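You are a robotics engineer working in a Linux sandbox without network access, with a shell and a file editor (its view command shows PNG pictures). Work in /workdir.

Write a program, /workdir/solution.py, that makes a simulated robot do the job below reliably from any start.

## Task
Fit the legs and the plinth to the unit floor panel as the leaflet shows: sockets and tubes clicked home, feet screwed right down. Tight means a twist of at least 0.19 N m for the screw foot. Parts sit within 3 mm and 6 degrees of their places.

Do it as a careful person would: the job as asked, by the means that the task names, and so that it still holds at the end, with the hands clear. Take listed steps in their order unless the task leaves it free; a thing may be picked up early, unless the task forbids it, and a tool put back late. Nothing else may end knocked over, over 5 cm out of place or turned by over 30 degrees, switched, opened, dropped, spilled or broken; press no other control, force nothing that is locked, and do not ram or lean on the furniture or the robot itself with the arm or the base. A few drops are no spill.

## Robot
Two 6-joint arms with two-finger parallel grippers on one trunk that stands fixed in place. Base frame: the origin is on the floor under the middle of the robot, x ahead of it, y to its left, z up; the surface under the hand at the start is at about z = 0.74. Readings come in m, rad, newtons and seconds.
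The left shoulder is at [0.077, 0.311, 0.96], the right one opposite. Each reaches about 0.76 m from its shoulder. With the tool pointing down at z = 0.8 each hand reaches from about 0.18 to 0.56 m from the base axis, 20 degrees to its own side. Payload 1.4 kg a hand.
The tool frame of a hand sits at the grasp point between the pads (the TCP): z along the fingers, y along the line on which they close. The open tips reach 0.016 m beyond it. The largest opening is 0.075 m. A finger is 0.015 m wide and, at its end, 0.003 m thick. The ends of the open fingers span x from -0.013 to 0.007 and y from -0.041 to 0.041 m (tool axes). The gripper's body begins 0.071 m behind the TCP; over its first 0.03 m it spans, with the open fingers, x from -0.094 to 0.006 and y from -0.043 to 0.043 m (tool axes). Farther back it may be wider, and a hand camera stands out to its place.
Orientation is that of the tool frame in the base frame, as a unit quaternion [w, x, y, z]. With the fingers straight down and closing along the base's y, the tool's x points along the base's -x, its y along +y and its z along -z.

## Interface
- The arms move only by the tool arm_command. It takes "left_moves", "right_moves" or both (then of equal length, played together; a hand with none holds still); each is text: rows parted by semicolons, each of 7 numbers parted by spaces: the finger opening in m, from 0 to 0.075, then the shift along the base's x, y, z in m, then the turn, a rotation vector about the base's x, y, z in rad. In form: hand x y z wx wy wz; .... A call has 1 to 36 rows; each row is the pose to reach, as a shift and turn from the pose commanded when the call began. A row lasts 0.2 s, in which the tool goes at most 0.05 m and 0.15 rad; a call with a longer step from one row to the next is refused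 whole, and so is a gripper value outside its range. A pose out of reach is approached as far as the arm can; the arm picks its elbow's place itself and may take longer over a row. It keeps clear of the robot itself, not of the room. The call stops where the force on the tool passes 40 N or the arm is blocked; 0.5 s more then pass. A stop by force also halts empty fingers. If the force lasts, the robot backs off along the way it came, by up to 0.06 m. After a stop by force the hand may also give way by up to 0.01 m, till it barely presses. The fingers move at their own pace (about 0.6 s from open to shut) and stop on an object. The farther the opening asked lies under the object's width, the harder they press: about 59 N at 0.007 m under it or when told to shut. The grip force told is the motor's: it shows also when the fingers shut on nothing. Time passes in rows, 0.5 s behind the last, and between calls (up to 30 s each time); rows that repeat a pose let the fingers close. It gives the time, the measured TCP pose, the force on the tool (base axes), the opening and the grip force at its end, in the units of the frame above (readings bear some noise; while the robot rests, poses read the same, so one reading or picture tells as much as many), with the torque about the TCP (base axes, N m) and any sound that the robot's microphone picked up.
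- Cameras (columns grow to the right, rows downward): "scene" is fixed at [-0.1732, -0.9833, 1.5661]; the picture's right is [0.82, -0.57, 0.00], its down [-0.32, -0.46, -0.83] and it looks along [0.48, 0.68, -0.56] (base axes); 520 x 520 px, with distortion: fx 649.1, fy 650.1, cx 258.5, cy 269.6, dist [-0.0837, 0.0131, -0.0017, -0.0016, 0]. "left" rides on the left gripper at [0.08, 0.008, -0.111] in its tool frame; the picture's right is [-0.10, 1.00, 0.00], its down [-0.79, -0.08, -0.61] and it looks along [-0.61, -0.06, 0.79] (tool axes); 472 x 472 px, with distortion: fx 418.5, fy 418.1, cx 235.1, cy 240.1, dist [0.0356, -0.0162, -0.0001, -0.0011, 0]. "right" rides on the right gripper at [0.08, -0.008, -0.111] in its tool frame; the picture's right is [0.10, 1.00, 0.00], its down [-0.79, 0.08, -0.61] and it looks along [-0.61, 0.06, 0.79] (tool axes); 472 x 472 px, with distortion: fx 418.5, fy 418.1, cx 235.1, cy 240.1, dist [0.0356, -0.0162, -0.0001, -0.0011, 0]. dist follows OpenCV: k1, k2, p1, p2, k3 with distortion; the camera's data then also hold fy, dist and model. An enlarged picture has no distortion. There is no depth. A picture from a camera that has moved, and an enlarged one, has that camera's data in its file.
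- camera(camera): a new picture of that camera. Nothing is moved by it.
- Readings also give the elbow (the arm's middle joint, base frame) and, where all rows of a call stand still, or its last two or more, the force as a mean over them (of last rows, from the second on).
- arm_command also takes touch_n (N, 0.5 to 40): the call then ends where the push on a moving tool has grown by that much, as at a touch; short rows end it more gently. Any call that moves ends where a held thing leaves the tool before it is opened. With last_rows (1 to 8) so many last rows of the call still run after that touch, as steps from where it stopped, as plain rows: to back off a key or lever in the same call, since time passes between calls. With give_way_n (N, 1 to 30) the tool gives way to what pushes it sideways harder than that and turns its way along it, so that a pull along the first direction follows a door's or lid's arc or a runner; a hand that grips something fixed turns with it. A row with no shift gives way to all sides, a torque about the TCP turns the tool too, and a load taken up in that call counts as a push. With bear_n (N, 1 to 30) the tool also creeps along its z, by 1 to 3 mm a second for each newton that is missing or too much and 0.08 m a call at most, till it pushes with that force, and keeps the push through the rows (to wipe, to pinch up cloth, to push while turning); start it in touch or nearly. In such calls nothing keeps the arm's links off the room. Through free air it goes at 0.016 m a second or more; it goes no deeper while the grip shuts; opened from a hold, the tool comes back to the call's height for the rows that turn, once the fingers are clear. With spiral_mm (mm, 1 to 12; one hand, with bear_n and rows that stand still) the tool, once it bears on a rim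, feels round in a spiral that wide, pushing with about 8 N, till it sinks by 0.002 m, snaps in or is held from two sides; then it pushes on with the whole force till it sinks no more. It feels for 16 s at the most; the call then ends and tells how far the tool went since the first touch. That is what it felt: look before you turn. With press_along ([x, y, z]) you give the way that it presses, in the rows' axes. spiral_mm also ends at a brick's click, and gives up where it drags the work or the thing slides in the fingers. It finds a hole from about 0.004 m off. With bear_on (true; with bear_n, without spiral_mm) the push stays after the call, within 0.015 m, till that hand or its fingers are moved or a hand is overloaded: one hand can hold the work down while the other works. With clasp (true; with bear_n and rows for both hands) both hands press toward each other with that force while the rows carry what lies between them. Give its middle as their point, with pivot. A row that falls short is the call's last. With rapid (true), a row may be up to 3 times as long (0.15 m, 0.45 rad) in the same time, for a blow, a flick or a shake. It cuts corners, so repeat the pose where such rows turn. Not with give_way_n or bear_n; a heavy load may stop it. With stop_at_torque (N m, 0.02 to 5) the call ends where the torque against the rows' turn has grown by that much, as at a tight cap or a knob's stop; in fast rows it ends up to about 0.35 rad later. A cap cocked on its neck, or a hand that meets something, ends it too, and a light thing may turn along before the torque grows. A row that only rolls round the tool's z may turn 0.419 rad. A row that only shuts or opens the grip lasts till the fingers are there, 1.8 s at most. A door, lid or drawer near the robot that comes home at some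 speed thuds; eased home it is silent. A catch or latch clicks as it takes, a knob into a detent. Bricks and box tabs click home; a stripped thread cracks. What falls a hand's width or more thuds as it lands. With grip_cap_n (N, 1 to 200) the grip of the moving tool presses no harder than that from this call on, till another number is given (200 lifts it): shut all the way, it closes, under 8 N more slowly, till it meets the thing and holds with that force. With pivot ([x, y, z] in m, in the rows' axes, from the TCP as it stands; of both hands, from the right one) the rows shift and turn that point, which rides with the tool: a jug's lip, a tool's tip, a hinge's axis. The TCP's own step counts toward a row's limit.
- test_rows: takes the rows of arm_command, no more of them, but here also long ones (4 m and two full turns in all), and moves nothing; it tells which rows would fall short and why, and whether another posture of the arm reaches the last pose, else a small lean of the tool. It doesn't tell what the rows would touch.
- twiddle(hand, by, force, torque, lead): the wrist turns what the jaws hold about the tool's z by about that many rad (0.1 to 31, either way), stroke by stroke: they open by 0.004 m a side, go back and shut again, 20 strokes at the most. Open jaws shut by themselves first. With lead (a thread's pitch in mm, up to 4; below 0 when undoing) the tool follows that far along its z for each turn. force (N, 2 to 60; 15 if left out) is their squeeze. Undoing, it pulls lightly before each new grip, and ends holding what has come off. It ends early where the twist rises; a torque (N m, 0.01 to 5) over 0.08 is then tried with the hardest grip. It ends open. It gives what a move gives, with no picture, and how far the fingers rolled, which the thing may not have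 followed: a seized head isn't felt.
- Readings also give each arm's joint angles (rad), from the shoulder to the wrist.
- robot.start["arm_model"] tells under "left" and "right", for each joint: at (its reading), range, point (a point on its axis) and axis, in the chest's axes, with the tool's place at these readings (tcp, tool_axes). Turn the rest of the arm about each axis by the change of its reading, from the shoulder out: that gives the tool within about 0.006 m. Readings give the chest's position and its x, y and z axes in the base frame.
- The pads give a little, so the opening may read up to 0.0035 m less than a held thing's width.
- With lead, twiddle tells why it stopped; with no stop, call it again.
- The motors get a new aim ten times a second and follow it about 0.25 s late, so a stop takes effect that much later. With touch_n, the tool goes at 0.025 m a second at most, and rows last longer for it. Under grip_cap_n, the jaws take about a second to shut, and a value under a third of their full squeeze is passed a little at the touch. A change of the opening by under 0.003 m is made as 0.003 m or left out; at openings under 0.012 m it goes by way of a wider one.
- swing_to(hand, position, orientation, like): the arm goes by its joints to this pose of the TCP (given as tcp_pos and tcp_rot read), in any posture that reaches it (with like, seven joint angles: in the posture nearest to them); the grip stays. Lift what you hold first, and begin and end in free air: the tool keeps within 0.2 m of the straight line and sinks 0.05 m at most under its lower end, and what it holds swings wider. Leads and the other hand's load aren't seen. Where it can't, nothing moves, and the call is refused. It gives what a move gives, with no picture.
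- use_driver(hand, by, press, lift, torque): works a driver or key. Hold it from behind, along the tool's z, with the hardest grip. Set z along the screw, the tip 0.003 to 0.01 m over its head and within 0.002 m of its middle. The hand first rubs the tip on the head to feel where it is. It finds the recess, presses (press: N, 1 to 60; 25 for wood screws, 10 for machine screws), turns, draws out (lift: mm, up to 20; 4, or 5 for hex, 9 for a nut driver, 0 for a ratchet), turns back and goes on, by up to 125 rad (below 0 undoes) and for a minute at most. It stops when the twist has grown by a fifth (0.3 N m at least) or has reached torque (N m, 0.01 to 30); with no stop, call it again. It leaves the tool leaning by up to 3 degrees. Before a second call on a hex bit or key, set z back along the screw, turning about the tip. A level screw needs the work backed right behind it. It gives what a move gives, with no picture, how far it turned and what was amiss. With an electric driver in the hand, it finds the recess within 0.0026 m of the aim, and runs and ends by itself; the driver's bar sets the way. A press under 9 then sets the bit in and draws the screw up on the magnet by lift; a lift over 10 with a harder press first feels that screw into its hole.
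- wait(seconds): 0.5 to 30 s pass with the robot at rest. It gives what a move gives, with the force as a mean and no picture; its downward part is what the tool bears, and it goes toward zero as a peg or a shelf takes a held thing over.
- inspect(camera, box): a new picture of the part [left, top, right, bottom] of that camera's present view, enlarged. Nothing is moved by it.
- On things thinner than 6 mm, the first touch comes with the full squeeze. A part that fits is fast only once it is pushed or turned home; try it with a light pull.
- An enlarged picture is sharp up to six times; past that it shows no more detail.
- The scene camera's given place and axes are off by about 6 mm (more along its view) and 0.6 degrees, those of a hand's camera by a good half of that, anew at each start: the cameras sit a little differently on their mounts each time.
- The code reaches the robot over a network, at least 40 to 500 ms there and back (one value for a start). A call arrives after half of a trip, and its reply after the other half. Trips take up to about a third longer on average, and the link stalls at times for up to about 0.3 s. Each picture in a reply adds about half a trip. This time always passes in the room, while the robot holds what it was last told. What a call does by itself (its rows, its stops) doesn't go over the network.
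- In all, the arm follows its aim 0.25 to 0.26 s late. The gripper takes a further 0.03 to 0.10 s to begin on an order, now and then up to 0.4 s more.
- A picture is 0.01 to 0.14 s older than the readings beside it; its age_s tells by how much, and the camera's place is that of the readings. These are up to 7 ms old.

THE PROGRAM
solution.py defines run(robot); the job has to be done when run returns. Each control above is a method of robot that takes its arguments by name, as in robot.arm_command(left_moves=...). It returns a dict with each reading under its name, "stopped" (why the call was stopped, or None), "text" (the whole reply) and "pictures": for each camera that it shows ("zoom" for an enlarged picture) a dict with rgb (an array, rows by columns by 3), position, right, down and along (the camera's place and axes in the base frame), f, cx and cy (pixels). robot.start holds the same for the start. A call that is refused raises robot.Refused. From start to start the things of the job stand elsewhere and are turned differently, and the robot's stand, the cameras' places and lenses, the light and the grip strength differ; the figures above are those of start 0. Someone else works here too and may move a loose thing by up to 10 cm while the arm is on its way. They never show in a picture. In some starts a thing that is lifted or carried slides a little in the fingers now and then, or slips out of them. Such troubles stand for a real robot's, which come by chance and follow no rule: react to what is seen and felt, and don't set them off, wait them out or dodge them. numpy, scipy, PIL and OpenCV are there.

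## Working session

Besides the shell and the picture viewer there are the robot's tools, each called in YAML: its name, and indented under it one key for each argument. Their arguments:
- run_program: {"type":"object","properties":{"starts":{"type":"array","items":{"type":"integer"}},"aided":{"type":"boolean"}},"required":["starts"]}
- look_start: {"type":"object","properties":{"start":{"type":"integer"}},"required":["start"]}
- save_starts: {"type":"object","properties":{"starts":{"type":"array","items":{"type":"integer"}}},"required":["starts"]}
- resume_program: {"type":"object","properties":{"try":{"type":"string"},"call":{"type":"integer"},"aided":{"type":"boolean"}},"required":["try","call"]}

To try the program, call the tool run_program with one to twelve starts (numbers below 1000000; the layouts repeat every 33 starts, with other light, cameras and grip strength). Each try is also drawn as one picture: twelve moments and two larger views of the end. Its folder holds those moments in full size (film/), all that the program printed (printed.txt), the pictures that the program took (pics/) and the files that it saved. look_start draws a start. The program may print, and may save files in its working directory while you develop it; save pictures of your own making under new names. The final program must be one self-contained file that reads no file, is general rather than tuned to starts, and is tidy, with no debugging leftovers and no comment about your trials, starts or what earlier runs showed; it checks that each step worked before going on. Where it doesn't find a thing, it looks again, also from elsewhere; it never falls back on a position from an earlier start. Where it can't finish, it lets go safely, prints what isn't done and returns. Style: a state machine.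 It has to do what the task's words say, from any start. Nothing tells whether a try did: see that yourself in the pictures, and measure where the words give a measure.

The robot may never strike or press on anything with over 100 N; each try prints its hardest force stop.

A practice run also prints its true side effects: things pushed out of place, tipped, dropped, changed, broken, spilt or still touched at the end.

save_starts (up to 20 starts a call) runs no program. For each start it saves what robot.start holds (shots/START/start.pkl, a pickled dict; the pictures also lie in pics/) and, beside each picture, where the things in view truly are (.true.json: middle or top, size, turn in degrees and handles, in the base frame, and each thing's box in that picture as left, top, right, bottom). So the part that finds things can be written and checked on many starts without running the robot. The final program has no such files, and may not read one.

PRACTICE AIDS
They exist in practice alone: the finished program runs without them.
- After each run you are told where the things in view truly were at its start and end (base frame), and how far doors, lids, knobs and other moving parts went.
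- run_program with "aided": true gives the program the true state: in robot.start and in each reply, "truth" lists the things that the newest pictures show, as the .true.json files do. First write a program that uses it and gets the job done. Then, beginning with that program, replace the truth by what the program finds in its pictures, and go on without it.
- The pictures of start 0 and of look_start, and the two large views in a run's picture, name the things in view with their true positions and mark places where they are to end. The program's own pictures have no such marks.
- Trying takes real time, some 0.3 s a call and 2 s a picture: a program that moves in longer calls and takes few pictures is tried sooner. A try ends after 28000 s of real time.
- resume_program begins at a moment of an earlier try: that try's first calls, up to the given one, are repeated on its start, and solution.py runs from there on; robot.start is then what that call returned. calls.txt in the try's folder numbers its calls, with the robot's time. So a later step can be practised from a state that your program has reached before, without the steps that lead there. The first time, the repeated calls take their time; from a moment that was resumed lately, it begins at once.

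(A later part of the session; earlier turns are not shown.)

```bash
cd /workdir; cat src/50_planner* src/55_grips* 
```

```text
# ---------------------------------------------------------------- keeping clear

def hand_balls():
    """Balls that cover the shut fingers, the gripper and its camera: centres, radii, and the side each opens to."""
    back, across = grid([0, 0.08, 0.17, 0.28, 0.42, 0.58, 0.76, 0.93], [0, 0.5, 1])
    radius = 0.0018 + 0.007 * back
    finger = np.c_[0.006 - radius - across * (0.018 + 0.054 * back - 2 * radius), radius, 0.0142 - 0.085 * back, radius]
    finger = np.vstack([finger, finger[back > 0.4] + np.outer(back[back > 0.4], (0, 0.01, 0, 0))])
    x, y = grid([-0.08, -0.056, -0.032, -0.008], [-0.031, 0, 0.031])
    rest = np.vstack([np.c_[x, y, np.full(12, -0.086), np.full(12, 0.022)], (-0.044, 0, -0.125, 0.04),
                      (-0.044, 0, -0.165, 0.04), (0.092, 0, -0.126, 0.027), (0.055, 0, -0.132, 0.012), (0.02, 0, -0.138, 0.012)])
    balls = np.vstack([finger, finger * (1, -1, 1, 1), rest])
    return balls[:, :3], balls[:, 3], np.repeat([1, -1, 0], [len(finger), len(finger), len(rest)])


BALLS, RADII, JAW_SIDES = hand_balls()


def arm_balls(links):
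    """Centres of balls along the wrist and forearm."""
    elbow, joint, wrist = (origin(links[k]) for k in (2, 3, 4))
    motor = wrist + 0.06 * axis_of(links[3], "z")
    return np.stack([motor, joint, (2 * joint + elbow) / 3, (joint + 2 * elbow) / 3, elbow], -2)


def room_around(points, radii, things):
    """The least distance of each set of balls from the table and the things."""
    least = np.minimum((points[..., 2] - radii).min(-1) - TABLE, 0.05)
    for thing in things:
        near = norm(points - thing.middle) - radii < thing.kind.radius + least[..., None]
        if near.any():
            local = place(inverse(thing.pose), points[near])
            gaps = np.full(near.shape, np.inf)
            gaps[near] = np.min([piece.distance(local) for piece in thing.kind.pieces], 0)
            least = np.minimum(least, (gaps - radii).min(-1))
    return least


def clearance(arm, joints, things, opening=None, load=None):
    """How far the arm, and the load (a thing in the tool's frame), keep from everything; 0.05 at most."""
    links = arm.links(joints)
    opening = np.asarray(arm.span if opening is None else opening)
    points = [place(links[-1], BALLS + opening[..., None, None] * np.outer(JAW_SIDES, (0, 0.5, 0))), arm_balls(links)]
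    if load:
        points.append(place(links[-1] @ load.pose, load.kind.skin))
    points = np.concatenate(points, -2)
    return room_around(points, np.pad(np.append(RADII, [0.05] * 5), (0, points.shape[-2] - len(RADII) - 5)), things)


def arm_as_thing(arm):
    links = arm.links(arm.joints)
    centres = np.vstack([place(links[-1], np.array([(-0.02, 0, -0.04), (-0.04, 0, -0.13), (0.07, 0, -0.12)])),
                         arm_balls(links)]) * 1000
    return Thing(Kind("other arm", None, [Drum(65, z - 65, z + 65, x, y) for x, y, z in centres]), shift())


def joint_line(arm, corners, step=0.04):
    """Joint angles along straight pieces between the corners, without the first."""
    path = []
    for start, end in zip(corners[:-1], corners[1:]):
        tools = arm.forward(np.linspace(start, end, 6))
        steps = between(tools[:-1], tools[1:])
        count = int(5 * max(norm(steps[:, :3]).max(), 0.33 * norm(steps[:, 3:]).max()) / step) + 1
        path.append(np.linspace(start, end, count + 1)[1:])
    return np.vstack(path)


def route(arm, goal, things, margin=0.018):
    """A path of joint angles to the goal that keeps clear of the things, or None."""
    start = arm.joints
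    ends = clearance(arm, np.array([start, goal]), things, load=arm.load)
    places = origin(arm.forward(np.array([start, goal])))

    def is_clear(corners):
        path = joint_line(arm, corners, 0.012)
        away = norm(origin(arm.forward(path))[:, None] - places)
        needed = np.minimum(margin, (ends - 0.002 + 0.15 * away).min(1))
        return np.all(clearance(arm, path, things, load=arm.load) > needed)

    def raised(joints, by):
        """The hand that much higher, drawn in and tilted as far as it takes."""
        tool, outward = arm.forward(joints), spin("z", joints[0])
        for inward, tilt in sorted(itertools.product((0, 0.03, 0.07, 0.14), np.arange(0, 0.9, 0.15)),
                                   key=lambda pair: pair[0] + pair[1] / 4):
            twist = np.r_[by * UP - inward * axis_of(outward, "x"), -tilt * axis_of(outward, "y")]
            found, room = arm.solve(twisted(tool, twist, origin(tool)))
            if room > 0.02:
                return found
        return joints

    if is_clear([start, goal]):
        return joint_line(arm, [start, goal])
    rises = (0, 0.04, 0.08, 0.13, 0.19, 0.26)
    tops = [[raised(end, by) if by else end for by in rises] for end in (start, goal)]
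    for i, j in sorted(itertools.product(range(len(rises)), repeat=2), key=sum)[1:]:
        if is_clear([start, tops[0][i], tops[1][j], goal]):
            return joint_line(arm, [start, tops[0][i], tops[1][j], goal])
    for _ in range(60):
        i, j = CHANCE.integers(0, 4, 2)
        via = np.clip((tops[0][4] + tops[1][4]) / 2 + CHANCE.normal(0, 0.35, 6), LOWEST + 0.15, HIGHEST - 0.15)
        if is_clear([start, tops[0][i], via, tops[1][j], goal]):
            return joint_line(arm, [start, tops[0][i], via, tops[1][j], goal])
    return None


def viewpoints(arm, points, distances, things, count=1500, pixel=(0.0, -0.15), margin=0.03):
    """Free postures, drawn by lot, whose hand camera looks at one of the points."""
    aims = np.atleast_2d(points)[CHANCE.integers(0, len(np.atleast_2d(points)), count)]
    bearing = np.arctan2(aims[:, 1] - arm.base[1], aims[:, 0] - arm.base[0])
    tools = (pointing(bearing + CHANCE.uniform(-0.9, 0.9, count), CHANCE.uniform(-0.5, 0.7, count))
             @ spin("z", CHANCE.uniform(-1.3, 1.3, count)))
    cameras = tools @ arm.mount
    sights = cameras[:, :3, :3] @ np.append(pixel, 1)
    tools = moved(tools, aims - sights * CHANCE.uniform(*distances, (count, 1)) - origin(cameras))
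    joints, room = arm.solve(tools)
    joints = joints[room > 0.08]
    return joints[clearance(arm, joints, things, load=arm.load) > margin]
# ---------------------------------------------------------------- grips, and the moves that bring a part to its seat

PAD = np.array([-0.003, 0.0, 0.008])
YAWS = spin("z", np.arange(0, 360, 10) * DEG)
LIFT = 0.02
HOVER = 0.008
FUSSY = 5.0


def across(heights, tilts, width):
    """Grips that close across a thing's axis at these heights, and the thing's width at each."""
    heights, tilts = np.broadcast_arrays(heights, tilts)
    return shift(z=heights) @ pointing(0, tilts * DEG) @ shift(*-PAD), np.full(len(tilts), width)


def grips_on(kind):
    """Tool poses in a thing's frame (turns about its axis by styles); for each style the thing's width there, and the
    style in which it is held once the fingers have shut."""
    gentle, steep, under = np.arange(-40, 61, 5), np.arange(70, 121, 10), np.arange(130, 231, 10)
    raised = 0.003 * np.minimum(np.abs(gentle) / 25, 1)
    if kind is SOCKET:
        families = [across(0.0225 + raised, gentle, 0.042), across(0.016, np.r_[steep, -steep, -50, -60], 0.042),
                    across(0.004, under, 0.056)]
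    elif kind is TUBE:
        families = [across(*grid([0.025, 0.05, 0.075], np.arange(0, 360, 10)), 0.032)]
    elif kind is CLIP:
        families = [across(0.0115 + raised, gentle, 0.042)]
    else:
        tilts, rolls = grid([64, 70, 90], [-90, 90])
        by_the_rim = (shift(-0.027, 0, np.where(tilts < 90, 0.041, 0.033)) @ pointing(0, tilts * DEG)
                      @ spin("z", rolls * DEG) @ shift(0.003, 0, np.where(tilts < 90, -0.003, -0.007)))
        families = [across(0.032, np.r_[gentle, steep, -steep, -50, -60], 0.055), across(0.028, under, 0.055),
                    (by_the_rim, np.full(6, 0.013))]
    poses, widths = (np.concatenate(column) for column in zip(*families))
    held = np.arange(len(widths))
    if kind is FOOT:
        held[-6:] = np.tile(held[-2:], 3)
    return YAWS[:, None] @ poses, widths, held


GRIPS = {kind: grips_on(kind) for kind in SEATS}


def opening_for(width):
    return np.clip(width + 0.022, 0.05, OPEN)


def way_out(tools, rise):
    """The tool poses straight above (behind, if one finger is under the thing), and farther out, to look from."""
    back = UP - axis_of(tools, "z")
    risen = moved(tools, rise * np.where(np.abs(tools[..., 2, 1:2]) > 0.85, back - UP, UP))
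    return risen, moved(risen, 0.04 * back / np.maximum(norm(back), 0.1)[..., None])


def effort(arm, tools, rise, things, openings, fussy=1.0):
    """How awkward it is to work at the tool poses and to come and go; infinite where it can't be done."""
    costs = np.full(tools.shape[:-2], np.inf)
    able = (arm.solve(tools)[1] > 0.03) & (tools[..., 2, 2] < 0)
    tools, openings = tools[able], np.broadcast_to(openings, able.shape)[able]
    joints, room = arm.solve(np.array([tools, *way_out(tools, rise)]))
    room, gap = room.min(0), clearance(arm, joints, things, openings).min(0)
    cost = (fussy * (lean_of(tools @ spin("x", np.pi)) ** 2 + 3 * tools[:, 2, 1] ** 2) + 0.1 * norm(joints[0, :, 4:]) ** 2
            + 0.03 / np.maximum(room, 0.01) + 2 * np.maximum(1 - gap / 0.008, 0) ** 2)
    costs[able] = np.where((room > 0.03) & (gap > 0.001), cost, np.inf)
    return costs


class Station:
    """A pose at which a part is taken or left, with the effort of each grip (arms by turns by styles).

    Where it is cramped, the fingers open only a little wider than the part and may brush its neighbours.
    """

    def __init__(self, arms, part, things, final=False, cramped=False):
        self.pose, self.final = part.pose, final
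        rise, fussy = (SEATS[part.kind][1] + HOVER, FUSSY) if final else (LIFT, 1.0)
        grips, widths, held = GRIPS[part.kind]
        self.openings = widths + 0.011 if cramped else opening_for(widths)
        self.taking = np.array([effort(arm, part.pose @ grips, rise, things + [part],
                                       self.openings - 0.006 * cramped, fussy) for arm in arms])
        self.leaving = self.taking if part.kind is CLIP else self.taking.min(1, keepdims=True)[..., held]


class Move:
    """The easiest way to bring a part from one station to another in one grip."""

    def __init__(self, arms, part, start, end):
        costs = start.taking + end.leaving
        hand, turn, style = np.unravel_index(np.argmin(costs), costs.shape)
        grips, widths, held = GRIPS[part.kind]
        self.grip, self.hold = grips[turn, style], grips[turn, held[style]]
        self.width, self.opening = widths[style], start.openings[style]
        self.cost, self.arm, self.part, self.goal, self.final = costs.min(), arms[hand], part, end.pose, end.final


def free_spots(arms, panel, things):
    """A few places on the panel and on the table where there is room to leave a part."""
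    x, y = grid(np.arange(-0.14, 0.2, 0.02), np.arange(-0.6, 0.61, 0.02))
    spots = np.c_[x + panel[0, 3], y + panel[1, 3], np.full(len(x), TABLE)]
    inward = np.min(PANEL.pieces[0].half[:2] - np.abs(place(inverse(panel), spots)[:, :2]), 1)
    spots[inward > 0.055, 2] = panel[2, 3]
    room = np.full(len(spots), 0.09)
    for thing in things:
        heights = (0.005, 0.03) if thing.kind is not PANEL else (0.012,)
        gaps = np.min([piece.distance(place(inverse(thing.pose), spots + height * UP))
                       for piece in thing.kind.pieces for height in heights], 0)
        room = np.minimum(room, np.where((thing.kind is PANEL) & (inward > 0.055), 1, gaps))
    room[norm(spots[:, None] - place(panel, HOLES)).min(1) < 0.045] = 0
    wishes = [(0.4, 0.0)] + [arm.base[:2] + (out, 0) for arm in arms for out in (0.3, 0.48)]
    best = {int(np.argmax(np.where(room > 0.04, 4 * room - norm(spots[:, :2] - wish), -9))) for wish in wishes}
    return [spots[k] for k in sorted(best) if room[k] > 0.04]


def rests_at(kind, spots, tilts):
    """Poses in which a part may be left at the spots."""
    return [kind.resting(*spot, turn * DEG, tilt * DEG) for spot in spots for tilt in tilts
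            for turn in (range(0, 360, 60) if kind is CLIP or tilt % 180 else [0])]


def plan_move(arms, parts, seat, panel, things, cramped=False):
    """The first move of the easiest way to bring one of the parts to the seat, by way of rests where need be."""
    kind = parts[0].kind
    goal = Station(arms, Thing(kind, seat), things, final=True)
    starts = [Station(arms, part, [thing for thing in things if thing is not part], cramped=cramped) for part in parts]
    stations, onward, ways = [goal], [0.0], []
    spots = free_spots(arms, panel, things)
    for tilts, enough in (((), 0.0), ((0,), 1.8), (kind.rests[1:-1] or kind.rests[1:], 4.0)):
        if ways and ways[0][0] < goal.leaving.min() + enough:
            break
        stations += [Station(arms, Thing(kind, pose), things) for pose in rests_at(kind, spots, tilts)]
        steps = np.array([[np.min(start.taking + end.leaving) + 0.7 for end in stations] for start in stations])
        onward = np.append(0, np.full(len(stations) - 1, np.inf))
        for _ in range(3):
            onward = np.minimum(onward, (steps + onward).min(1))
        moves = [(Move(arms, part, start, end), rest) for part, start in zip(parts, starts) for end, rest in zip(stations, onward)]
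        ways = sorted(((move.cost + rest, move) for move, rest in moves if move.cost + rest < np.inf), key=lambda way: way[0])
    if cramped and not ways:
        raise Setback(f"no {kind.name} can be brought to its seat")
    return ways[0][1] if ways else plan_move(arms, parts, seat, panel, things, True)
```

```bash
cd /workdir; cat src/60_rig* src/65_calibration*
```

```text
# ---------------------------------------------------------------- moving and looking

class Rig:
    """Both arms with their cameras, and what is known of the things around them."""

    def __init__(self, robot):
        self.robot = robot
        self.arms = [Arm(name, robot.start) for name in ("right", "left")]
        self.casts = {"right": 0.3, "left": 0.3, "scene": 0.3}
        self.frames = {name: picture["rgb"].shape[:2] for name, picture in robot.start["pictures"].items()}
        self.latest = {}
        self.panel, self.clicks = None, 0
        self.things = [Thing(PLATFORM, shift())]

    def other(self, arm):
        return self.arms[1 - self.arms.index(arm)]

    def obstacles(self, *left_out):
        return [thing for thing in self.things if thing not in left_out]

    def loose(self, kind):
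        return [thing for thing in self.things if thing.kind is kind and thing.seat is None]

    def fitted(self, kind=None, hole=None):
        return [thing for thing in self.things if thing.seat and kind in (None, thing.kind) and hole in (None, thing.seat[1])]

    def seat(self, kind, hole):
        return self.panel.pose @ (PLINTH_SEAT if kind is PLINTH else shift(*HOLES[hole] + SEATS[kind][0] * UP))

    def place_panel(self, pose):
        """Takes a new pose of the panel, and with it of all that is fitted to it."""
        change = pose @ inverse(self.panel.pose)
        for thing in [self.panel] + self.fitted():
            thing.pose = change @ thing.pose

    def resting(self, arm):
        return np.array([0.45 * arm.side, -0.2, 0.25, 1.35, 0, 0])

    def park(self, arm):
        if np.abs(arm.joints - self.resting(arm)).max() > 0.2:
            self.travel(arm, self.resting(arm), hold=0, alone=False)

    def move(self, paths, hold=2, **options):
        reply = drive(self.robot, paths, hold, **options)
        self.clicks += "snap" in reply["text"] or "click" in reply["text"]
        for arm in paths:
            if arm.load and arm.width < arm.held_width - 0.005:
                where, arm.load = origin(arm.tool), None
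                raise Setback(f"a part slipped out of the {arm.name} hand", where)
        return reply

    def slide(self, arm, *tools, step=0.012, hold=2):
        """Goes straight from pose to pose."""
        path = np.vstack([glide(start, end, step) for start, end in zip((arm.tool,) + tools, tools)])
        return self.move({arm: arm.solve(path)[0]}, hold)

    def back_off(self, arm):
        """Draws the hand away from what it is close to."""
        arm.push = None
        tools = way_out(arm.tool, LIFT)
        if clearance(arm, arm.joints, self.things, load=arm.load) < 0.015 and arm.solve(np.array(tools))[1].min() > 0:
            self.slide(arm, *tools)

    def set_jaws(self, openings, **options):
        for arm, opening in openings.items():
            arm.opening = opening
        reply = self.robot.arm_command(**{arm.name + "_moves": as_rows(arm.opening, np.zeros((1, 6))) for arm in openings},
                                       **options)
        for arm in openings:
            aim = arm.aim
            arm.note(reply)
            arm.lag = (aim - arm.read) / arm.band(arm.read)

    def travel(self, arm, goal, hold=2, alone=True):
        """Goes to the joint angles through free air."""
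        if alone:
            self.park(self.other(arm))
        for _ in range(3):
            path = route(arm, goal, self.things + [arm_as_thing(self.other(arm))])
            if path is None:
                raise Setback(f"no free way for the {arm.name} arm")
            if not self.move({arm: path}, hold)["stopped"]:
                return
        raise Setback(f"the {arm.name} arm was stopped on its way")

    def settle(self, arm, tool, within=0.0007):
        """Nudges the arm until the tool is at the pose."""
        for _ in range(3):
            miss = between(arm.tool, tool)
            if norm(miss[:3]) < within and norm(miss[3:]) < 12 * within:
                break
            self.move({arm: arm.solve(tool)[0]})

    def look(self, arm=None, box=None):
        """A picture by the arm's camera, or by the scene camera."""
        name = arm.name if arm else "scene"
        rows, columns = self.frames[name]
        reply = self.robot.inspect(camera=name, box=box or [0, 0, columns, rows])
        self.latest[name] = View(reply["pictures"]["zoom"], arm, self.casts[name])
        return self.latest[name]

    def tour(self, arm, postures):
        """A picture from each posture, nearest first."""
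        postures, views = list(postures), []
        while postures:
            goal = postures.pop(int(np.argmin([norm(joints - arm.joints) for joints in postures])))
            self.travel(arm, goal)
            views.append(self.look(arm))
        return views

    def peer(self, arm, points, distances):
        """A picture from a free posture that shows as many of the points as can be."""
        things = self.things + [arm_as_thing(self.other(arm))]
        postures = viewpoints(arm, points, distances, things, 4000, margin=0.015)[:150]
        solid = [thing for thing in self.things if thing.kind.tone in ("black", "navy")] + things[-1:]
        merits = [self.latest[arm.name].would_show(arm.forward(joints) @ arm.mount, points, solid).mean()
                  - 0.02 * norm(joints - arm.joints) for joints in postures]
        if not merits:
            raise Setback(f"no place to look from for the {arm.name} hand")
        self.travel(arm, postures[np.argmax(merits)], alone=not self.other(arm).load)
        return self.look(arm)

    def sweep(self, arm):
        """Pictures of the table ahead of the arm, from heights that are safe whatever stands there."""
        postures = []
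        for bearing, out in itertools.product((-40, -10, 20), (0.24, 0.4)):
            tools = (shift(*arm.base[:2], 0.955) @ spin("z", bearing * DEG * arm.side) @ shift(out)
                     @ pointing(0, np.arange(-0.4, 0.5, 0.05)))
            joints, room = arm.solve(tools)
            postures.append(joints[np.argmax(room > 0.08)])
        return self.tour(arm, postures)

    def cover(self, points, views, times, arms, worth=0.015, farthest=0.55):
        """More pictures, until each of the points has been seen from so many sides, or no picture is worth while."""
        options = [(view.arm, None, view.pose, view) for view in views]
        for arm in arms:
            sample = self.latest[arm.name]
            near = points[norm(points - arm.base) < 0.85]
            postures = viewpoints(arm, near, (0.22, farthest - 0.05), self.things, margin=0.015)[:250] if len(near) else []
            options += [(arm, joints, arm.forward(joints) @ arm.mount, sample) for joints in postures]
        rays = np.array([points - origin(pose) for _, _, pose, _ in options])
        solid = [thing for thing in self.things if thing.kind in (PLINTH, TUBE)]
        seen = np.array([sample.would_show(pose, points, solid) for _, _, pose, sample in options]) & (norm(rays) < farthest)
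        rays, fresh, counts, chosen = rays / norm(rays)[..., None], seen.copy(), np.zeros(len(points)), []
        for turn in range(len(views) + 20):
            gains = fresh @ np.maximum(times - counts, 0)
            best = turn if turn < len(views) else int(np.argmax(gains))
            if turn >= len(views):
                if gains[best] <= worth * len(points):
                    break
                chosen.append(options[best])
            counts += fresh[best]
            fresh &= ~(seen[best] & (np.sum(rays * rays[best], -1) > np.cos(15 * DEG)))
        return [view for arm in arms for view in self.tour(arm, [joints for own, joints, _, _ in chosen if own is arm])]

    def find_panel(self, arms):
        """Takes the panel's pose afresh from wide views."""
        half, views = PANEL.pieces[0].half[:2], []
        table = Map(0.004, TABLE + 0.018, origin(self.panel.pose), (0.33, 0.33))
        for around, times in ((0.0, 1), (0.1, 2)):
            points = np.column_stack(grid(*np.linspace(-half - around, half + around, 6).T, [0]))
            views += self.cover(place(self.panel.pose, points), views, times, arms, 0.08)
            rough = table.match(table.wood(views), half, heading(self.panel.pose) + np.arange(-40, 41, 2) * DEG)[1]
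            rough = moved(rough, table.height * UP)
            legs = [Thing(part.kind, rough @ inverse(self.panel.pose) @ part.pose) for part in self.fitted()]
            found = Thing(PANEL, Fit(views, PANEL, rough, [0.01, 0.01, 0, 0, 0, 0.04], (16, 10, 6, 4, 3), legs).pose)
            say("  find_panel", len(views), (between(self.panel.pose, found.pose) * 1e3).round(1), round(agreement(found, views, legs), 2))  # dev
            for view in views: keep(f"wide{views.index(view)}", view, [found])  # dev
            if agreement(found, views, legs) > 0.45:
                return self.place_panel(found.pose)
        raise Setback("the panel is not in sight")

    def balance(self, name, views):
        self.casts[name] = colour_cast(views)
        for view in views:
            view.cast = self.casts[name]
# ---------------------------------------------------------------- calibration on the panel

def varied(postures, count):
    """So many of the postures, as unlike each other as can be."""
    scaled = postures / (postures.std(0) + 1e-6)
    chosen = [int(np.argmin(norm(scaled - scaled.mean(0))))]
    while len(chosen) < min(count, len(postures)):
        chosen.append(int(np.argmax(norm(scaled[:, None] - scaled[chosen]).min(1))))
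    return postures[chosen]


def sight_panel(view, panel, reaches):
    """The panel's pose as one view shows it."""
    return Fit([view], PANEL, panel, [0.015] * 3 + [0.05] * 3, reaches, pivot=origin(view.pose))


def rough_panel(view, panel):
    """The panel's pose in a view whose camera may point several degrees amiss."""
    light, warmth = view.tones(view.rgb[::4, ::4])
    evidence = np.clip((warmth - 0.22) * 8, -1, 1) * (light > 0.35) * (view.hidden()[::4, ::4] == 0)
    best = (-np.inf, panel)
    for roll in np.array([-5, 0, 5]) * DEG:
        rolled = twisted(panel, np.r_[0, 0, 0, roll * axis_of(view.pose, "z")], origin(view.pose))
        stencil = view.silhouette([Thing(PANEL, rolled)])[::4, ::4].astype(np.float32)
        scores = cv2.matchTemplate(np.pad(evidence, 18).astype(np.float32), stencil, cv2.TM_CCORR)
        down, right = (np.array(np.unravel_index(np.argmax(scores), scores.shape)) - 18) * 4 / view.focal
        turn = right * axis_of(view.pose, "y") - down * axis_of(view.pose, "x")
        best = max(best, (scores.max(), twisted(rolled, np.r_[0, 0, 0, turn], origin(view.pose))), key=lambda b: b[0])
    return best[1]


def adjust(arms, sightings, panel):
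    """Sets the arms' offsets, sag and camera mounts so that all sightings agree on one panel, and returns its pose."""
    spread = np.concatenate([[0.03] * 2 + [0.1]] + [np.r_[np.array([2, 2, 2, 2, 2, 2.5]) * DEG, [0.004] * 3,
                             [0.3 * DEG] * 3, np.array([0.03, 0.15, 0.3, 0.6]) * DEG]] * len(arms))
    usual_flex = np.array([0.05, 0.05, 1.0, 0.7]) * DEG
    noise = np.diag([0.001] * 3 + [0.003] * 3) ** 2
    batches = []
    for arm in arms:
        own = [(view, fit) for view, fit in sightings if view.arm is arm]
        whiten = [np.linalg.cholesky(np.linalg.inv(np.linalg.inv(fit.information + np.eye(6)) + noise)).T for _, fit in own]
        batches.append((np.array([view.read for view, _ in own]), np.array([view.lag for view, _ in own]),
                        np.array([inverse(fit.pose) @ view.pose for view, fit in own]), np.array(whiten)))

    def apply(values):
        values = values * spread
        for arm, own in zip(arms, values[3:].reshape(len(arms), -1)):
            arm.offset, arm.flex[1:5] = own[:6], usual_flex + own[12:]
            arm.mount = twisted(arm.given_mount, own[6:12], origin(arm.given_mount))
        return twisted(panel, np.r_[values[:2], 0, 0, 0, values[2]], origin(panel))

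    def misfits(values):
        pose = apply(values)
        return [np.einsum("kij,kj->ki", whiten, between(pose @ seen, arm.forward(arm.true(read, lag)) @ arm.mount))
                for arm, (read, lag, seen, whiten) in zip(arms, batches)]

    values, trust = np.zeros(len(spread)), np.ones(len(sightings))
    for _ in range(4):
        values = least_squares(lambda v: np.r_[(np.vstack(misfits(v)) * trust[:, None]).ravel(), v], values, max_nfev=4).x
        errors = norm(np.vstack(misfits(values)))
        trust = 1 / np.hypot(1, errors / max(4.0, np.median(errors)))**2
    return apply(values), errors


def calibrate(arms, views, panel):
    """Calibrates the arms on views of the panel. Returns its pose and the views that agree with it."""
    sightings = []
    for view in views:
        rough = rough_panel(view, panel)
        sightings.append([sight_panel(view, rough @ spin("z", turn), (24, 16, 10, 8, 5, 3, 2)) for turn in (0, np.pi)])
    way = int(np.argmax(np.sum([[fit.matched for fit in pair] for pair in sightings], 0)))
    panel, fits = panel @ spin("z", way * np.pi), [pair[way] for pair in sightings]
    for _ in range(2):
        good = [(view, fit) for view, fit in zip(views, fits) if fit.matched > 60 and fit.share > 0.45]
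        if min(sum(view.arm is arm for view, _ in good) for arm in arms) < 5:
            raise Setback("the panel was seen too seldom")
        panel, errors = adjust(arms, good, panel)
        for view in views:
            view.aim()
        fits = [sight_panel(view, panel, (10, 6, 3, 2)) for view in views]
    return panel, errors
```

```bash
cd /workdir; cat src/70_handling* src/75_screwing*
```

```text
# ---------------------------------------------------------------- taking, leaving and seating a part

def relocate(rig, view, part, least=0.5):
    """Takes the part's pose from a close view."""
    others = in_front(rig.obstacles(part), view, part.middle)
    fit = best_fit(view, part.kind, part.pose, freedom(part, 0.004), others)
    say("  relocate", part.kind.name, (between(part.pose, fit.pose) * 1e3).round(0), fit.matched, round(fit.share, 2))  # dev
    keep("relocate", view, [Thing(part.kind, fit.pose)])  # dev
    if fit.share < least:
        raise Setback(f"the {part.kind.name} is not where it was", part.middle)
    part.pose = fit.pose


def sight_load(rig, arm):
    """Takes a picture, and from it how the load sits in the fingers."""
    view, load = rig.look(arm), arm.load
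    others = [thing for thing in rig.things if thing.kind.tone == load.kind.tone]
    start = view.tool @ load.pose
    fit = best_fit(view, load.kind, start, [0.002] * 3 + [0.02] * 3, others, origin(view.tool))
    say("  in hand", (between(start, fit.pose) * 1e3).round(1), fit.matched, round(fit.share, 2))  # dev
    keep("hand", view, [Thing(load.kind, fit.pose)])  # dev
    if fit.share > 0.3:
        load.pose = inverse(view.tool) @ fit.pose
    return view


def take(rig, move):
    """Picks the part up. Returns False, with the part left alone, if a close look shows a tube to lie the other way."""
    arm, part = move.arm, move.part
    arm.opening = move.opening
    rig.travel(arm, arm.solve(way_out(part.pose @ move.grip, LIFT)[1])[0])
    view = rig.look(arm)
    relocate(rig, view, part)
    if part.kind is TUBE and tell_ends(part, [view], rig.obstacles(part)):
        return False
    tool = part.pose @ move.grip
    rig.slide(arm, way_out(tool, LIFT)[0], tool)
    rig.settle(arm, tool, 0.002)
    arm.push = np.zeros(6)
    rig.set_jaws({arm: 0.0})
    say("  shut", round(arm.width, 4), (between(arm.tool, tool) * 1e3).round(1), arm.force)  # dev
    if not move.width - 0.005 < arm.width < move.width + 0.004:
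        let_go(rig, arm, move.opening, LIFT)
        raise Setback(f"the {part.kind.name} was missed", part.middle)
    held = inverse(arm.tool) @ tool @ inverse(move.hold)
    held[1, 3] = inverse(move.hold)[1, 3]
    rig.things.remove(part)
    arm.load, arm.held_width, part.pose = part, arm.width, held
    risen, out = way_out(arm.tool, LIFT + 0.005)
    rig.slide(arm, risen, hold=0)
    arm.push = None
    rig.slide(arm, out)
    sight_load(rig, arm)
    return True


def let_go(rig, arm, opening, rise):
    """Opens the fingers and draws the hand clear."""
    arm.load = None
    rig.set_jaws({arm: opening})
    arm.push = None
    rig.slide(arm, *way_out(arm.tool, rise))


def best_tool(rig, arm, pose, rise, fussy):
    """The easiest tool pose that puts the load at the pose, or at any turn of it about its axis if it is round."""
    tools = pose @ YAWS[:1 if arm.load.kind is CLIP else None] @ inverse(arm.load.pose)
    costs = effort(arm, tools, rise, rig.things, opening_for(arm.held_width), fussy)
    if costs.min() == np.inf:
        raise Setback(f"the {arm.load.kind.name} sits badly in the fingers")
    return tools[np.argmin(costs)]


def set_down(rig, arm, rest):
    """Leaves the load at a pose in which it rests."""
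    tool, part = best_tool(rig, arm, rest, LIFT, 1.0), arm.load
    rest = tool @ part.pose
    rig.travel(arm, arm.solve(way_out(tool, LIFT)[1])[0])
    sight_load(rig, arm)
    tool = rest @ inverse(part.pose)
    rig.slide(arm, moved(tool, LIFT * UP), moved(tool, 0.008 * UP), hold=0)
    arm.push = np.zeros(6)
    rig.slide(arm, moved(tool, -0.003 * UP), step=0.004)
    say("  down", (between(tool, arm.tool) * 1e3).round(1), arm.force)  # dev
    part.pose = moved(rest, (origin(arm.tool @ part.pose) - origin(rest)) * (1, 1, 0))
    rig.things.append(part)
    let_go(rig, arm, opening_for(arm.held_width), LIFT)


def put_aside(rig, arm):
    """Leaves the load wherever and however that is easiest."""
    kind = arm.load.kind
    rests = np.array(rests_at(kind, free_spots(rig.arms, rig.panel.pose, rig.things), kind.rests)).reshape(-1, 1, 4, 4)
    costs = effort(arm, rests @ YAWS @ inverse(arm.load.pose), LIFT, rig.things, opening_for(arm.held_width))
    if not np.isfinite(costs).any():
        raise Setback(f"no place for the {kind.name}")
    set_down(rig, arm, (rests @ YAWS).reshape(-1, 4, 4)[np.argmin(costs)])


class Search:
    """Where a hole may be, given where it is expected (centre) and the places at which a pin did not go in."""

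    def __init__(self, spread=0.0022, capture=0.0016):
        self.places = np.stack(np.meshgrid(*[np.arange(-22, 23) * 0.0005] * 2, indexing="ij"), -1)
        self.spared = np.ones(self.places.shape[:2])
        self.spread, self.capture = spread, capture
        self.centre = self.drift = self.wish = np.zeros(2)

    def aim(self):
        """Where to send the pin next, allowing for how it has strayed so far."""
        odds = self.spared * (np.exp(-0.5 * (norm(self.places - self.centre) / self.spread) ** 2) + 0.01)
        self.wish = self.places.reshape(-1, 2)[np.argmax(cv2.GaussianBlur(odds, (0, 0), 3))]
        return self.wish - self.drift

    def missed(self, at):
        self.spared *= 1 - 0.9 * np.exp(-(norm(self.places - at) / self.capture) ** 4)
        self.drift = self.drift + 0.3 * (at - self.wish)


def sight_seat(rig, arm, hole):
    """Looks at the load and at what it is to go into. Returns the seat as this camera sees it."""
    kind = arm.load.kind
    view = sight_load(rig, arm)
    load = Thing(kind, view.tool @ arm.load.pose)
    fit = best_fit(view, PANEL, rig.panel.pose, [0.003, 0.003, 0.001, 0.001, 0.001, 0.008], [load] + rig.fitted(),
                   origin(rig.seat(SOCKET, hole)))
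    say("  panel", (between(rig.panel.pose, fit.pose) * 1e3).round(1), fit.matched, round(fit.share, 2), (fit.doubt[:3] * 1e3).round(1))  # dev
    keep("panel", view, [Thing(PANEL, fit.pose)])  # dev
    seen = fit.share > 0.45 and fit.matched > 20
    if seen:
        rig.place_panel(fit.pose)
    seat = rig.seat(kind, hole)
    if kind is not SOCKET:
        base = rig.fitted(SOCKET if kind is TUBE else TUBE, hole)[0]
        fit = best_fit(view, base.kind, base.pose, [0.003, 0.003, 0.0007, 0.002, 0.002, 0],
                       [load] + [thing for thing in rig.fitted() if thing.seat[1] != hole])
        say("  base", (between(base.pose, fit.pose) * 1e3).round(1), fit.matched, round(fit.share, 2), (fit.doubt[:3] * 1e3).round(1))  # dev
        keep("base", view, [Thing(base.kind, fit.pose)])  # dev
        if fit.share > 0.3:
            mouth = shift(z=0.1 * (kind is not TUBE))
            seat, seen = moved(seat, origin(fit.pose @ mouth) - origin(base.pose @ mouth)), True
    if not seen:
        raise Setback("the panel is not where it was")
    return seat


def approach(rig, arm, hole):
    """Brings the load to where its camera sees the seat. Returns the tool pose with the load home."""
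    kind, rise = arm.load.kind, SEATS[arm.load.kind][1] + HOVER
    seat = rig.seat(kind, hole)
    tool = best_tool(rig, arm, seat, rise, FUSSY)
    turn = inverse(seat) @ tool @ arm.load.pose
    mouth = place(moved(seat, SEATS[kind][1] * UP) @ YAWS[::3], np.array([[0.009 if kind is SOCKET else 0.02, 0, 0]]))[:, 0]
    toward = axis_of(tool, "x") * (1, 1, 0) / norm(axis_of(tool, "x")[:2])
    options = []
    for back, up in itertools.product((0, 0.02, 0.04, 0.06), (0.012, 0.03)):
        hover = moved(tool, (rise + up) * UP + back * toward)
        joints, room = arm.solve(hover)
        if room > 0.02 and clearance(arm, joints, rig.things, load=arm.load) > 0.008:
            shown = rig.latest[arm.name].would_show(hover @ arm.mount, mouth, [Thing(kind, hover @ arm.load.pose)])
            options.append((shown.mean() - 5 * (back + up), hover))
    hover = max(options, key=lambda option: option[0])[1] if options else way_out(tool, rise)[1]
    say("  approach tilt", round(lean_of(tool @ spin("x", np.pi)) / DEG), (origin(hover) - origin(tool)).round(3))  # dev
    rig.travel(arm, arm.solve(hover)[0])
    return sight_seat(rig, arm, hole) @ turn @ inverse(arm.load.pose)


def feel_in(rig, arm, tool):
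    """Dabs the load on the rim until it sinks in. Returns the tool pose with the load home.

    A rim that is felt higher than it was seen lies nearer along the camera's line of sight. A load that sinks only a
    little has slid down the rim toward the hole.
    """
    depth, search, rims = SEATS[arm.load.kind][1], Search(), [-0.002]
    mouth = origin(tool @ arm.load.pose) + depth * UP
    sight = origin(arm.tool @ arm.mount) - mouth
    rig.slide(arm, moved(tool, (depth + HOVER + 0.01) * UP))
    for _ in range(12):
        aim = search.aim()
        rig.slide(arm, moved(tool, np.append(aim, depth + HOVER + max(*rims, 0))), step=0.01)
        arm.push = np.zeros(6)
        for reach in (0.007, 0.01, 0.012):
            rig.slide(arm, moved(tool, np.append(aim, depth + max(rims) - reach)), step=0.004)
            miss = origin(arm.tool @ arm.load.pose) - mouth
            say("  peck", (search.wish * 1e3).round(1), (miss[:2] * 1e3).round(1), "sunk", round(-miss[2] * 1e3, 1), arm.force)  # dev
            if miss[2] < max(rims) - 0.0045:
                return moved(tool, miss * (1, 1, 0))
            if miss[2] > max(rims) - 0.0015:
                break
            aim = miss[:2] + 0.0012 * (miss[:2] - aim) / (norm(miss[:2] - aim) + 0.0005)
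        if miss[2] > max(rims) - 0.0015:
            rims.append(miss[2])
            search.centre = np.clip(np.median(rims[1:]), -0.005, 0.005) * sight[:2] / sight[2]
            search.missed(miss[:2])
        else:
            search.centre = aim
        rig.slide(arm, moved(tool, np.append(miss[:2], depth + HOVER + max(*rims, 0))), step=0.005)
        arm.push = None
    raise Setback(f"the {arm.load.kind.name} did not go in")


def press(rig, arm, tool, force):
    """Pushes the load straight down."""
    arm.push = np.r_[-force * UP, np.cross(origin(tool @ arm.load.pose) - origin(tool), -force * UP)]
    rig.move({arm: arm.solve(tool)[0]})
    say("  press", force, ((origin(arm.tool @ arm.load.pose) - origin(tool @ arm.load.pose)) * 1e3).round(1), "lean", round(lean_of(arm.tool @ arm.load.pose) / DEG, 1), arm.force)  # dev


def insert(rig, arm, hole):
    """Brings the load to its seat and lets go of it there; a foot is left standing on its thread."""
    part, clicks = arm.load, rig.clicks
    kind, depth = part.kind, SEATS[part.kind][1]
    tool = feel_in(rig, arm, approach(rig, arm, hole))
    short = THREAD_LENGTH * (kind is FOOT)
    if kind in (CLIP, FOOT):
        rig.slide(arm, moved(tool, (short - 0.003) * UP), step=0.008)
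        say("  lowered", (between(tool, arm.tool) * 1e3).round(1), arm.force)  # dev
        seated = arm.tool[2, 3] < tool[2, 3] + short + 0.004
    else:
        rig.slide(arm, tool, step=0.005)
        for force in (10, 16, 21, 25, 29, 33):
            if rig.clicks == clicks:
                press(rig, arm, tool, force)
        press(rig, arm, tool, 0)
        seated = rig.clicks > clicks
    if not seated:
        rig.slide(arm, moved(tool, (depth + HOVER) * UP), step=0.008)
        raise Setback(f"the {kind.name} did not go home")
    seat = rig.seat(kind, hole)
    part.pose = moved(seat @ spin("z", heading(inverse(seat) @ arm.tool @ part.pose)), short * UP)
    part.seat, part.home = (kind, hole), kind is not FOOT
    rig.things.append(part)
    let_go(rig, arm, opening_for(arm.held_width), LIFT if kind is FOOT else depth + HOVER)
    verdict(rig, arm, part)  # dev
# ---------------------------------------------------------------- screwing a foot down

TIGHT = 0.19
WRIST_FRICTION = 0.17


def plan_strokes(rig, foot):
    """The arm, the grip and the number of steps of YAWS by which it can turn the foot clockwise from there."""
    grips, widths, _ = GRIPS[FOOT]
    styles = np.flatnonzero((widths > 0.05) & (lean_of(grips[0] @ spin("x", np.pi)) < 46 * DEG))
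    able = Station(rig.arms, foot, rig.obstacles(foot)).taking[..., styles] < 2.0
    runs = np.cumprod([np.roll(able, k, 1) for k in range(20)], 0).sum(0) - 1
    merit = np.log(np.maximum(runs, 0.01)) - 2 * lean_of(grips[0, styles] @ spin("x", np.pi)) ** 2
    hand, turn, style = np.unravel_index(np.argmax(merit), merit.shape)
    if runs[hand, turn, style] < 1:
        raise Setback("the foot cannot be reached for turning")
    return rig.arms[hand], grips[turn, styles[style]], runs[hand, turn, style] * 10 * DEG


def swivel(rig, arm, foot, grip, start, end, pace, **options):
    """Takes the hand round the foot's axis. Returns the angle reached, and whether the twist stopped it."""
    angles = np.linspace(start, end, int(abs(end - start) / pace) + 2)[1:]
    reply = rig.move({arm: arm.solve(foot.pose @ spin("z", angles) @ grip)[0]}, **options)
    if "crack" in reply["text"]:
        print("a thread cracked")
    reached = end + wrapped(heading(inverse(foot.pose) @ arm.tool @ inverse(grip)) - end)
    return reached, bool(reply["stopped"])


def try_twist(rig, arm, foot, grip, start):
    """Leans on the foot by small turns, for as long as it offers resistance. Returns the angle reached."""
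    angle = start
    for ahead in np.arange(2, 20, 1.5):
        angle = swivel(rig, arm, foot, grip, angle, start - ahead * DEG, 2 * DEG)[0]
        foot.home = arm.torque[2] > WRIST_FRICTION + 1.5 * TIGHT
        say("  check", arm.torque, round(-angle / DEG, 1), foot.home)  # dev
        if foot.home or ahead > 3 and arm.torque[2] < WRIST_FRICTION + 0.02:
            break
    return angle


def turn_on(rig, arm, foot, grip, stroke):
    """One stroke with the foot held, slow toward the end of the thread. Returns the angle reached."""
    free, angle = 2 * np.pi * (THREAD_LENGTH / THREAD_PITCH - 0.12) - foot.turned, 0.0
    while angle > 10 * DEG - stroke and not foot.home:
        fast = free + angle > 10 * DEG
        end, pace, limit = (min(stroke, free), 7 * DEG, 0.5) if fast else (min(stroke, 12 * DEG - angle), 2.5 * DEG, 0.25)
        before, (angle, stopped) = angle, swivel(rig, arm, foot, grip, angle, -end, pace, stop_at_torque=limit)
        say("  stroke", round(-angle / DEG), "of", round(foot.turned / DEG), stopped, arm.torque, ((origin(arm.tool @ inverse(grip)) - origin(foot.pose)) * 1e3).round(1))  # dev
        if stopped or arm.torque[2] > WRIST_FRICTION + 0.05:
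            angle = try_twist(rig, arm, foot, grip, angle)
        if angle > before - DEG:
            break
    return angle


def screw_down(rig, foot):
    """Turns the foot stroke by stroke until it resists with more than the twist asked for. Returns the arm used."""
    arm, grip, stroke = plan_strokes(rig, foot)
    say("  strokes", arm.name, round(stroke / DEG), "tilt", round(lean_of(grip @ spin("x", np.pi)) / DEG))  # dev
    arm.opening = OPEN
    rig.travel(arm, arm.solve(way_out(foot.pose @ grip, LIFT)[1])[0])
    view, tube = rig.look(arm), rig.fitted(TUBE, foot.seat[1])[0]
    fit = best_fit(view, FOOT, foot.pose, [0.003, 0.003, 0.0007, 0.002, 0.002, 0],
                   [thing for thing in rig.obstacles(foot, tube) if thing.kind.tone == "black"])
    say("  foot", (between(foot.pose, fit.pose) * 1e3).round(1), fit.matched, round(fit.share, 2))  # dev
    keep("foot", view, [Thing(FOOT, fit.pose)])  # dev
    if fit.share < 0.4:
        rig.things.remove(foot)
        raise Setback("the foot is not in its tube", tube.middle)
    rig.place_panel(moved(rig.panel.pose, (origin(fit.pose) - origin(foot.pose)) * (1, 1, 0)))
    rig.slide(arm, way_out(foot.pose @ grip, LIFT)[0], foot.pose @ grip)
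    while not foot.home:
        rig.settle(arm, foot.pose @ grip, 0.0025)
        arm.push = np.zeros(6)
        rig.set_jaws({arm: 0.0})
        if abs(arm.width - 0.0535) > 0.004 or foot.turned > 4 * np.pi * THREAD_LENGTH / THREAD_PITCH:
            let_go(rig, arm, OPEN, LIFT)
            raise Setback("the foot does not screw down")
        arm.push = np.r_[-3 * UP, np.cross(origin(foot.pose) - origin(arm.tool), -3 * UP)]
        angle = turn_on(rig, arm, foot, grip, stroke - 6 * DEG)
        foot.turned -= angle
        left = max(THREAD_LENGTH - THREAD_PITCH * foot.turned / (2 * np.pi), 0) * (not foot.home)
        foot.pose[2, 3] = rig.seat(*foot.seat)[2, 3] + left
        rig.set_jaws({arm: OPEN})
        arm.push = None
        if not foot.home:
            swivel(rig, arm, foot, grip, angle, 0.0, 7 * DEG)
    rig.slide(arm, *way_out(arm.tool, LIFT))
    return arm
```

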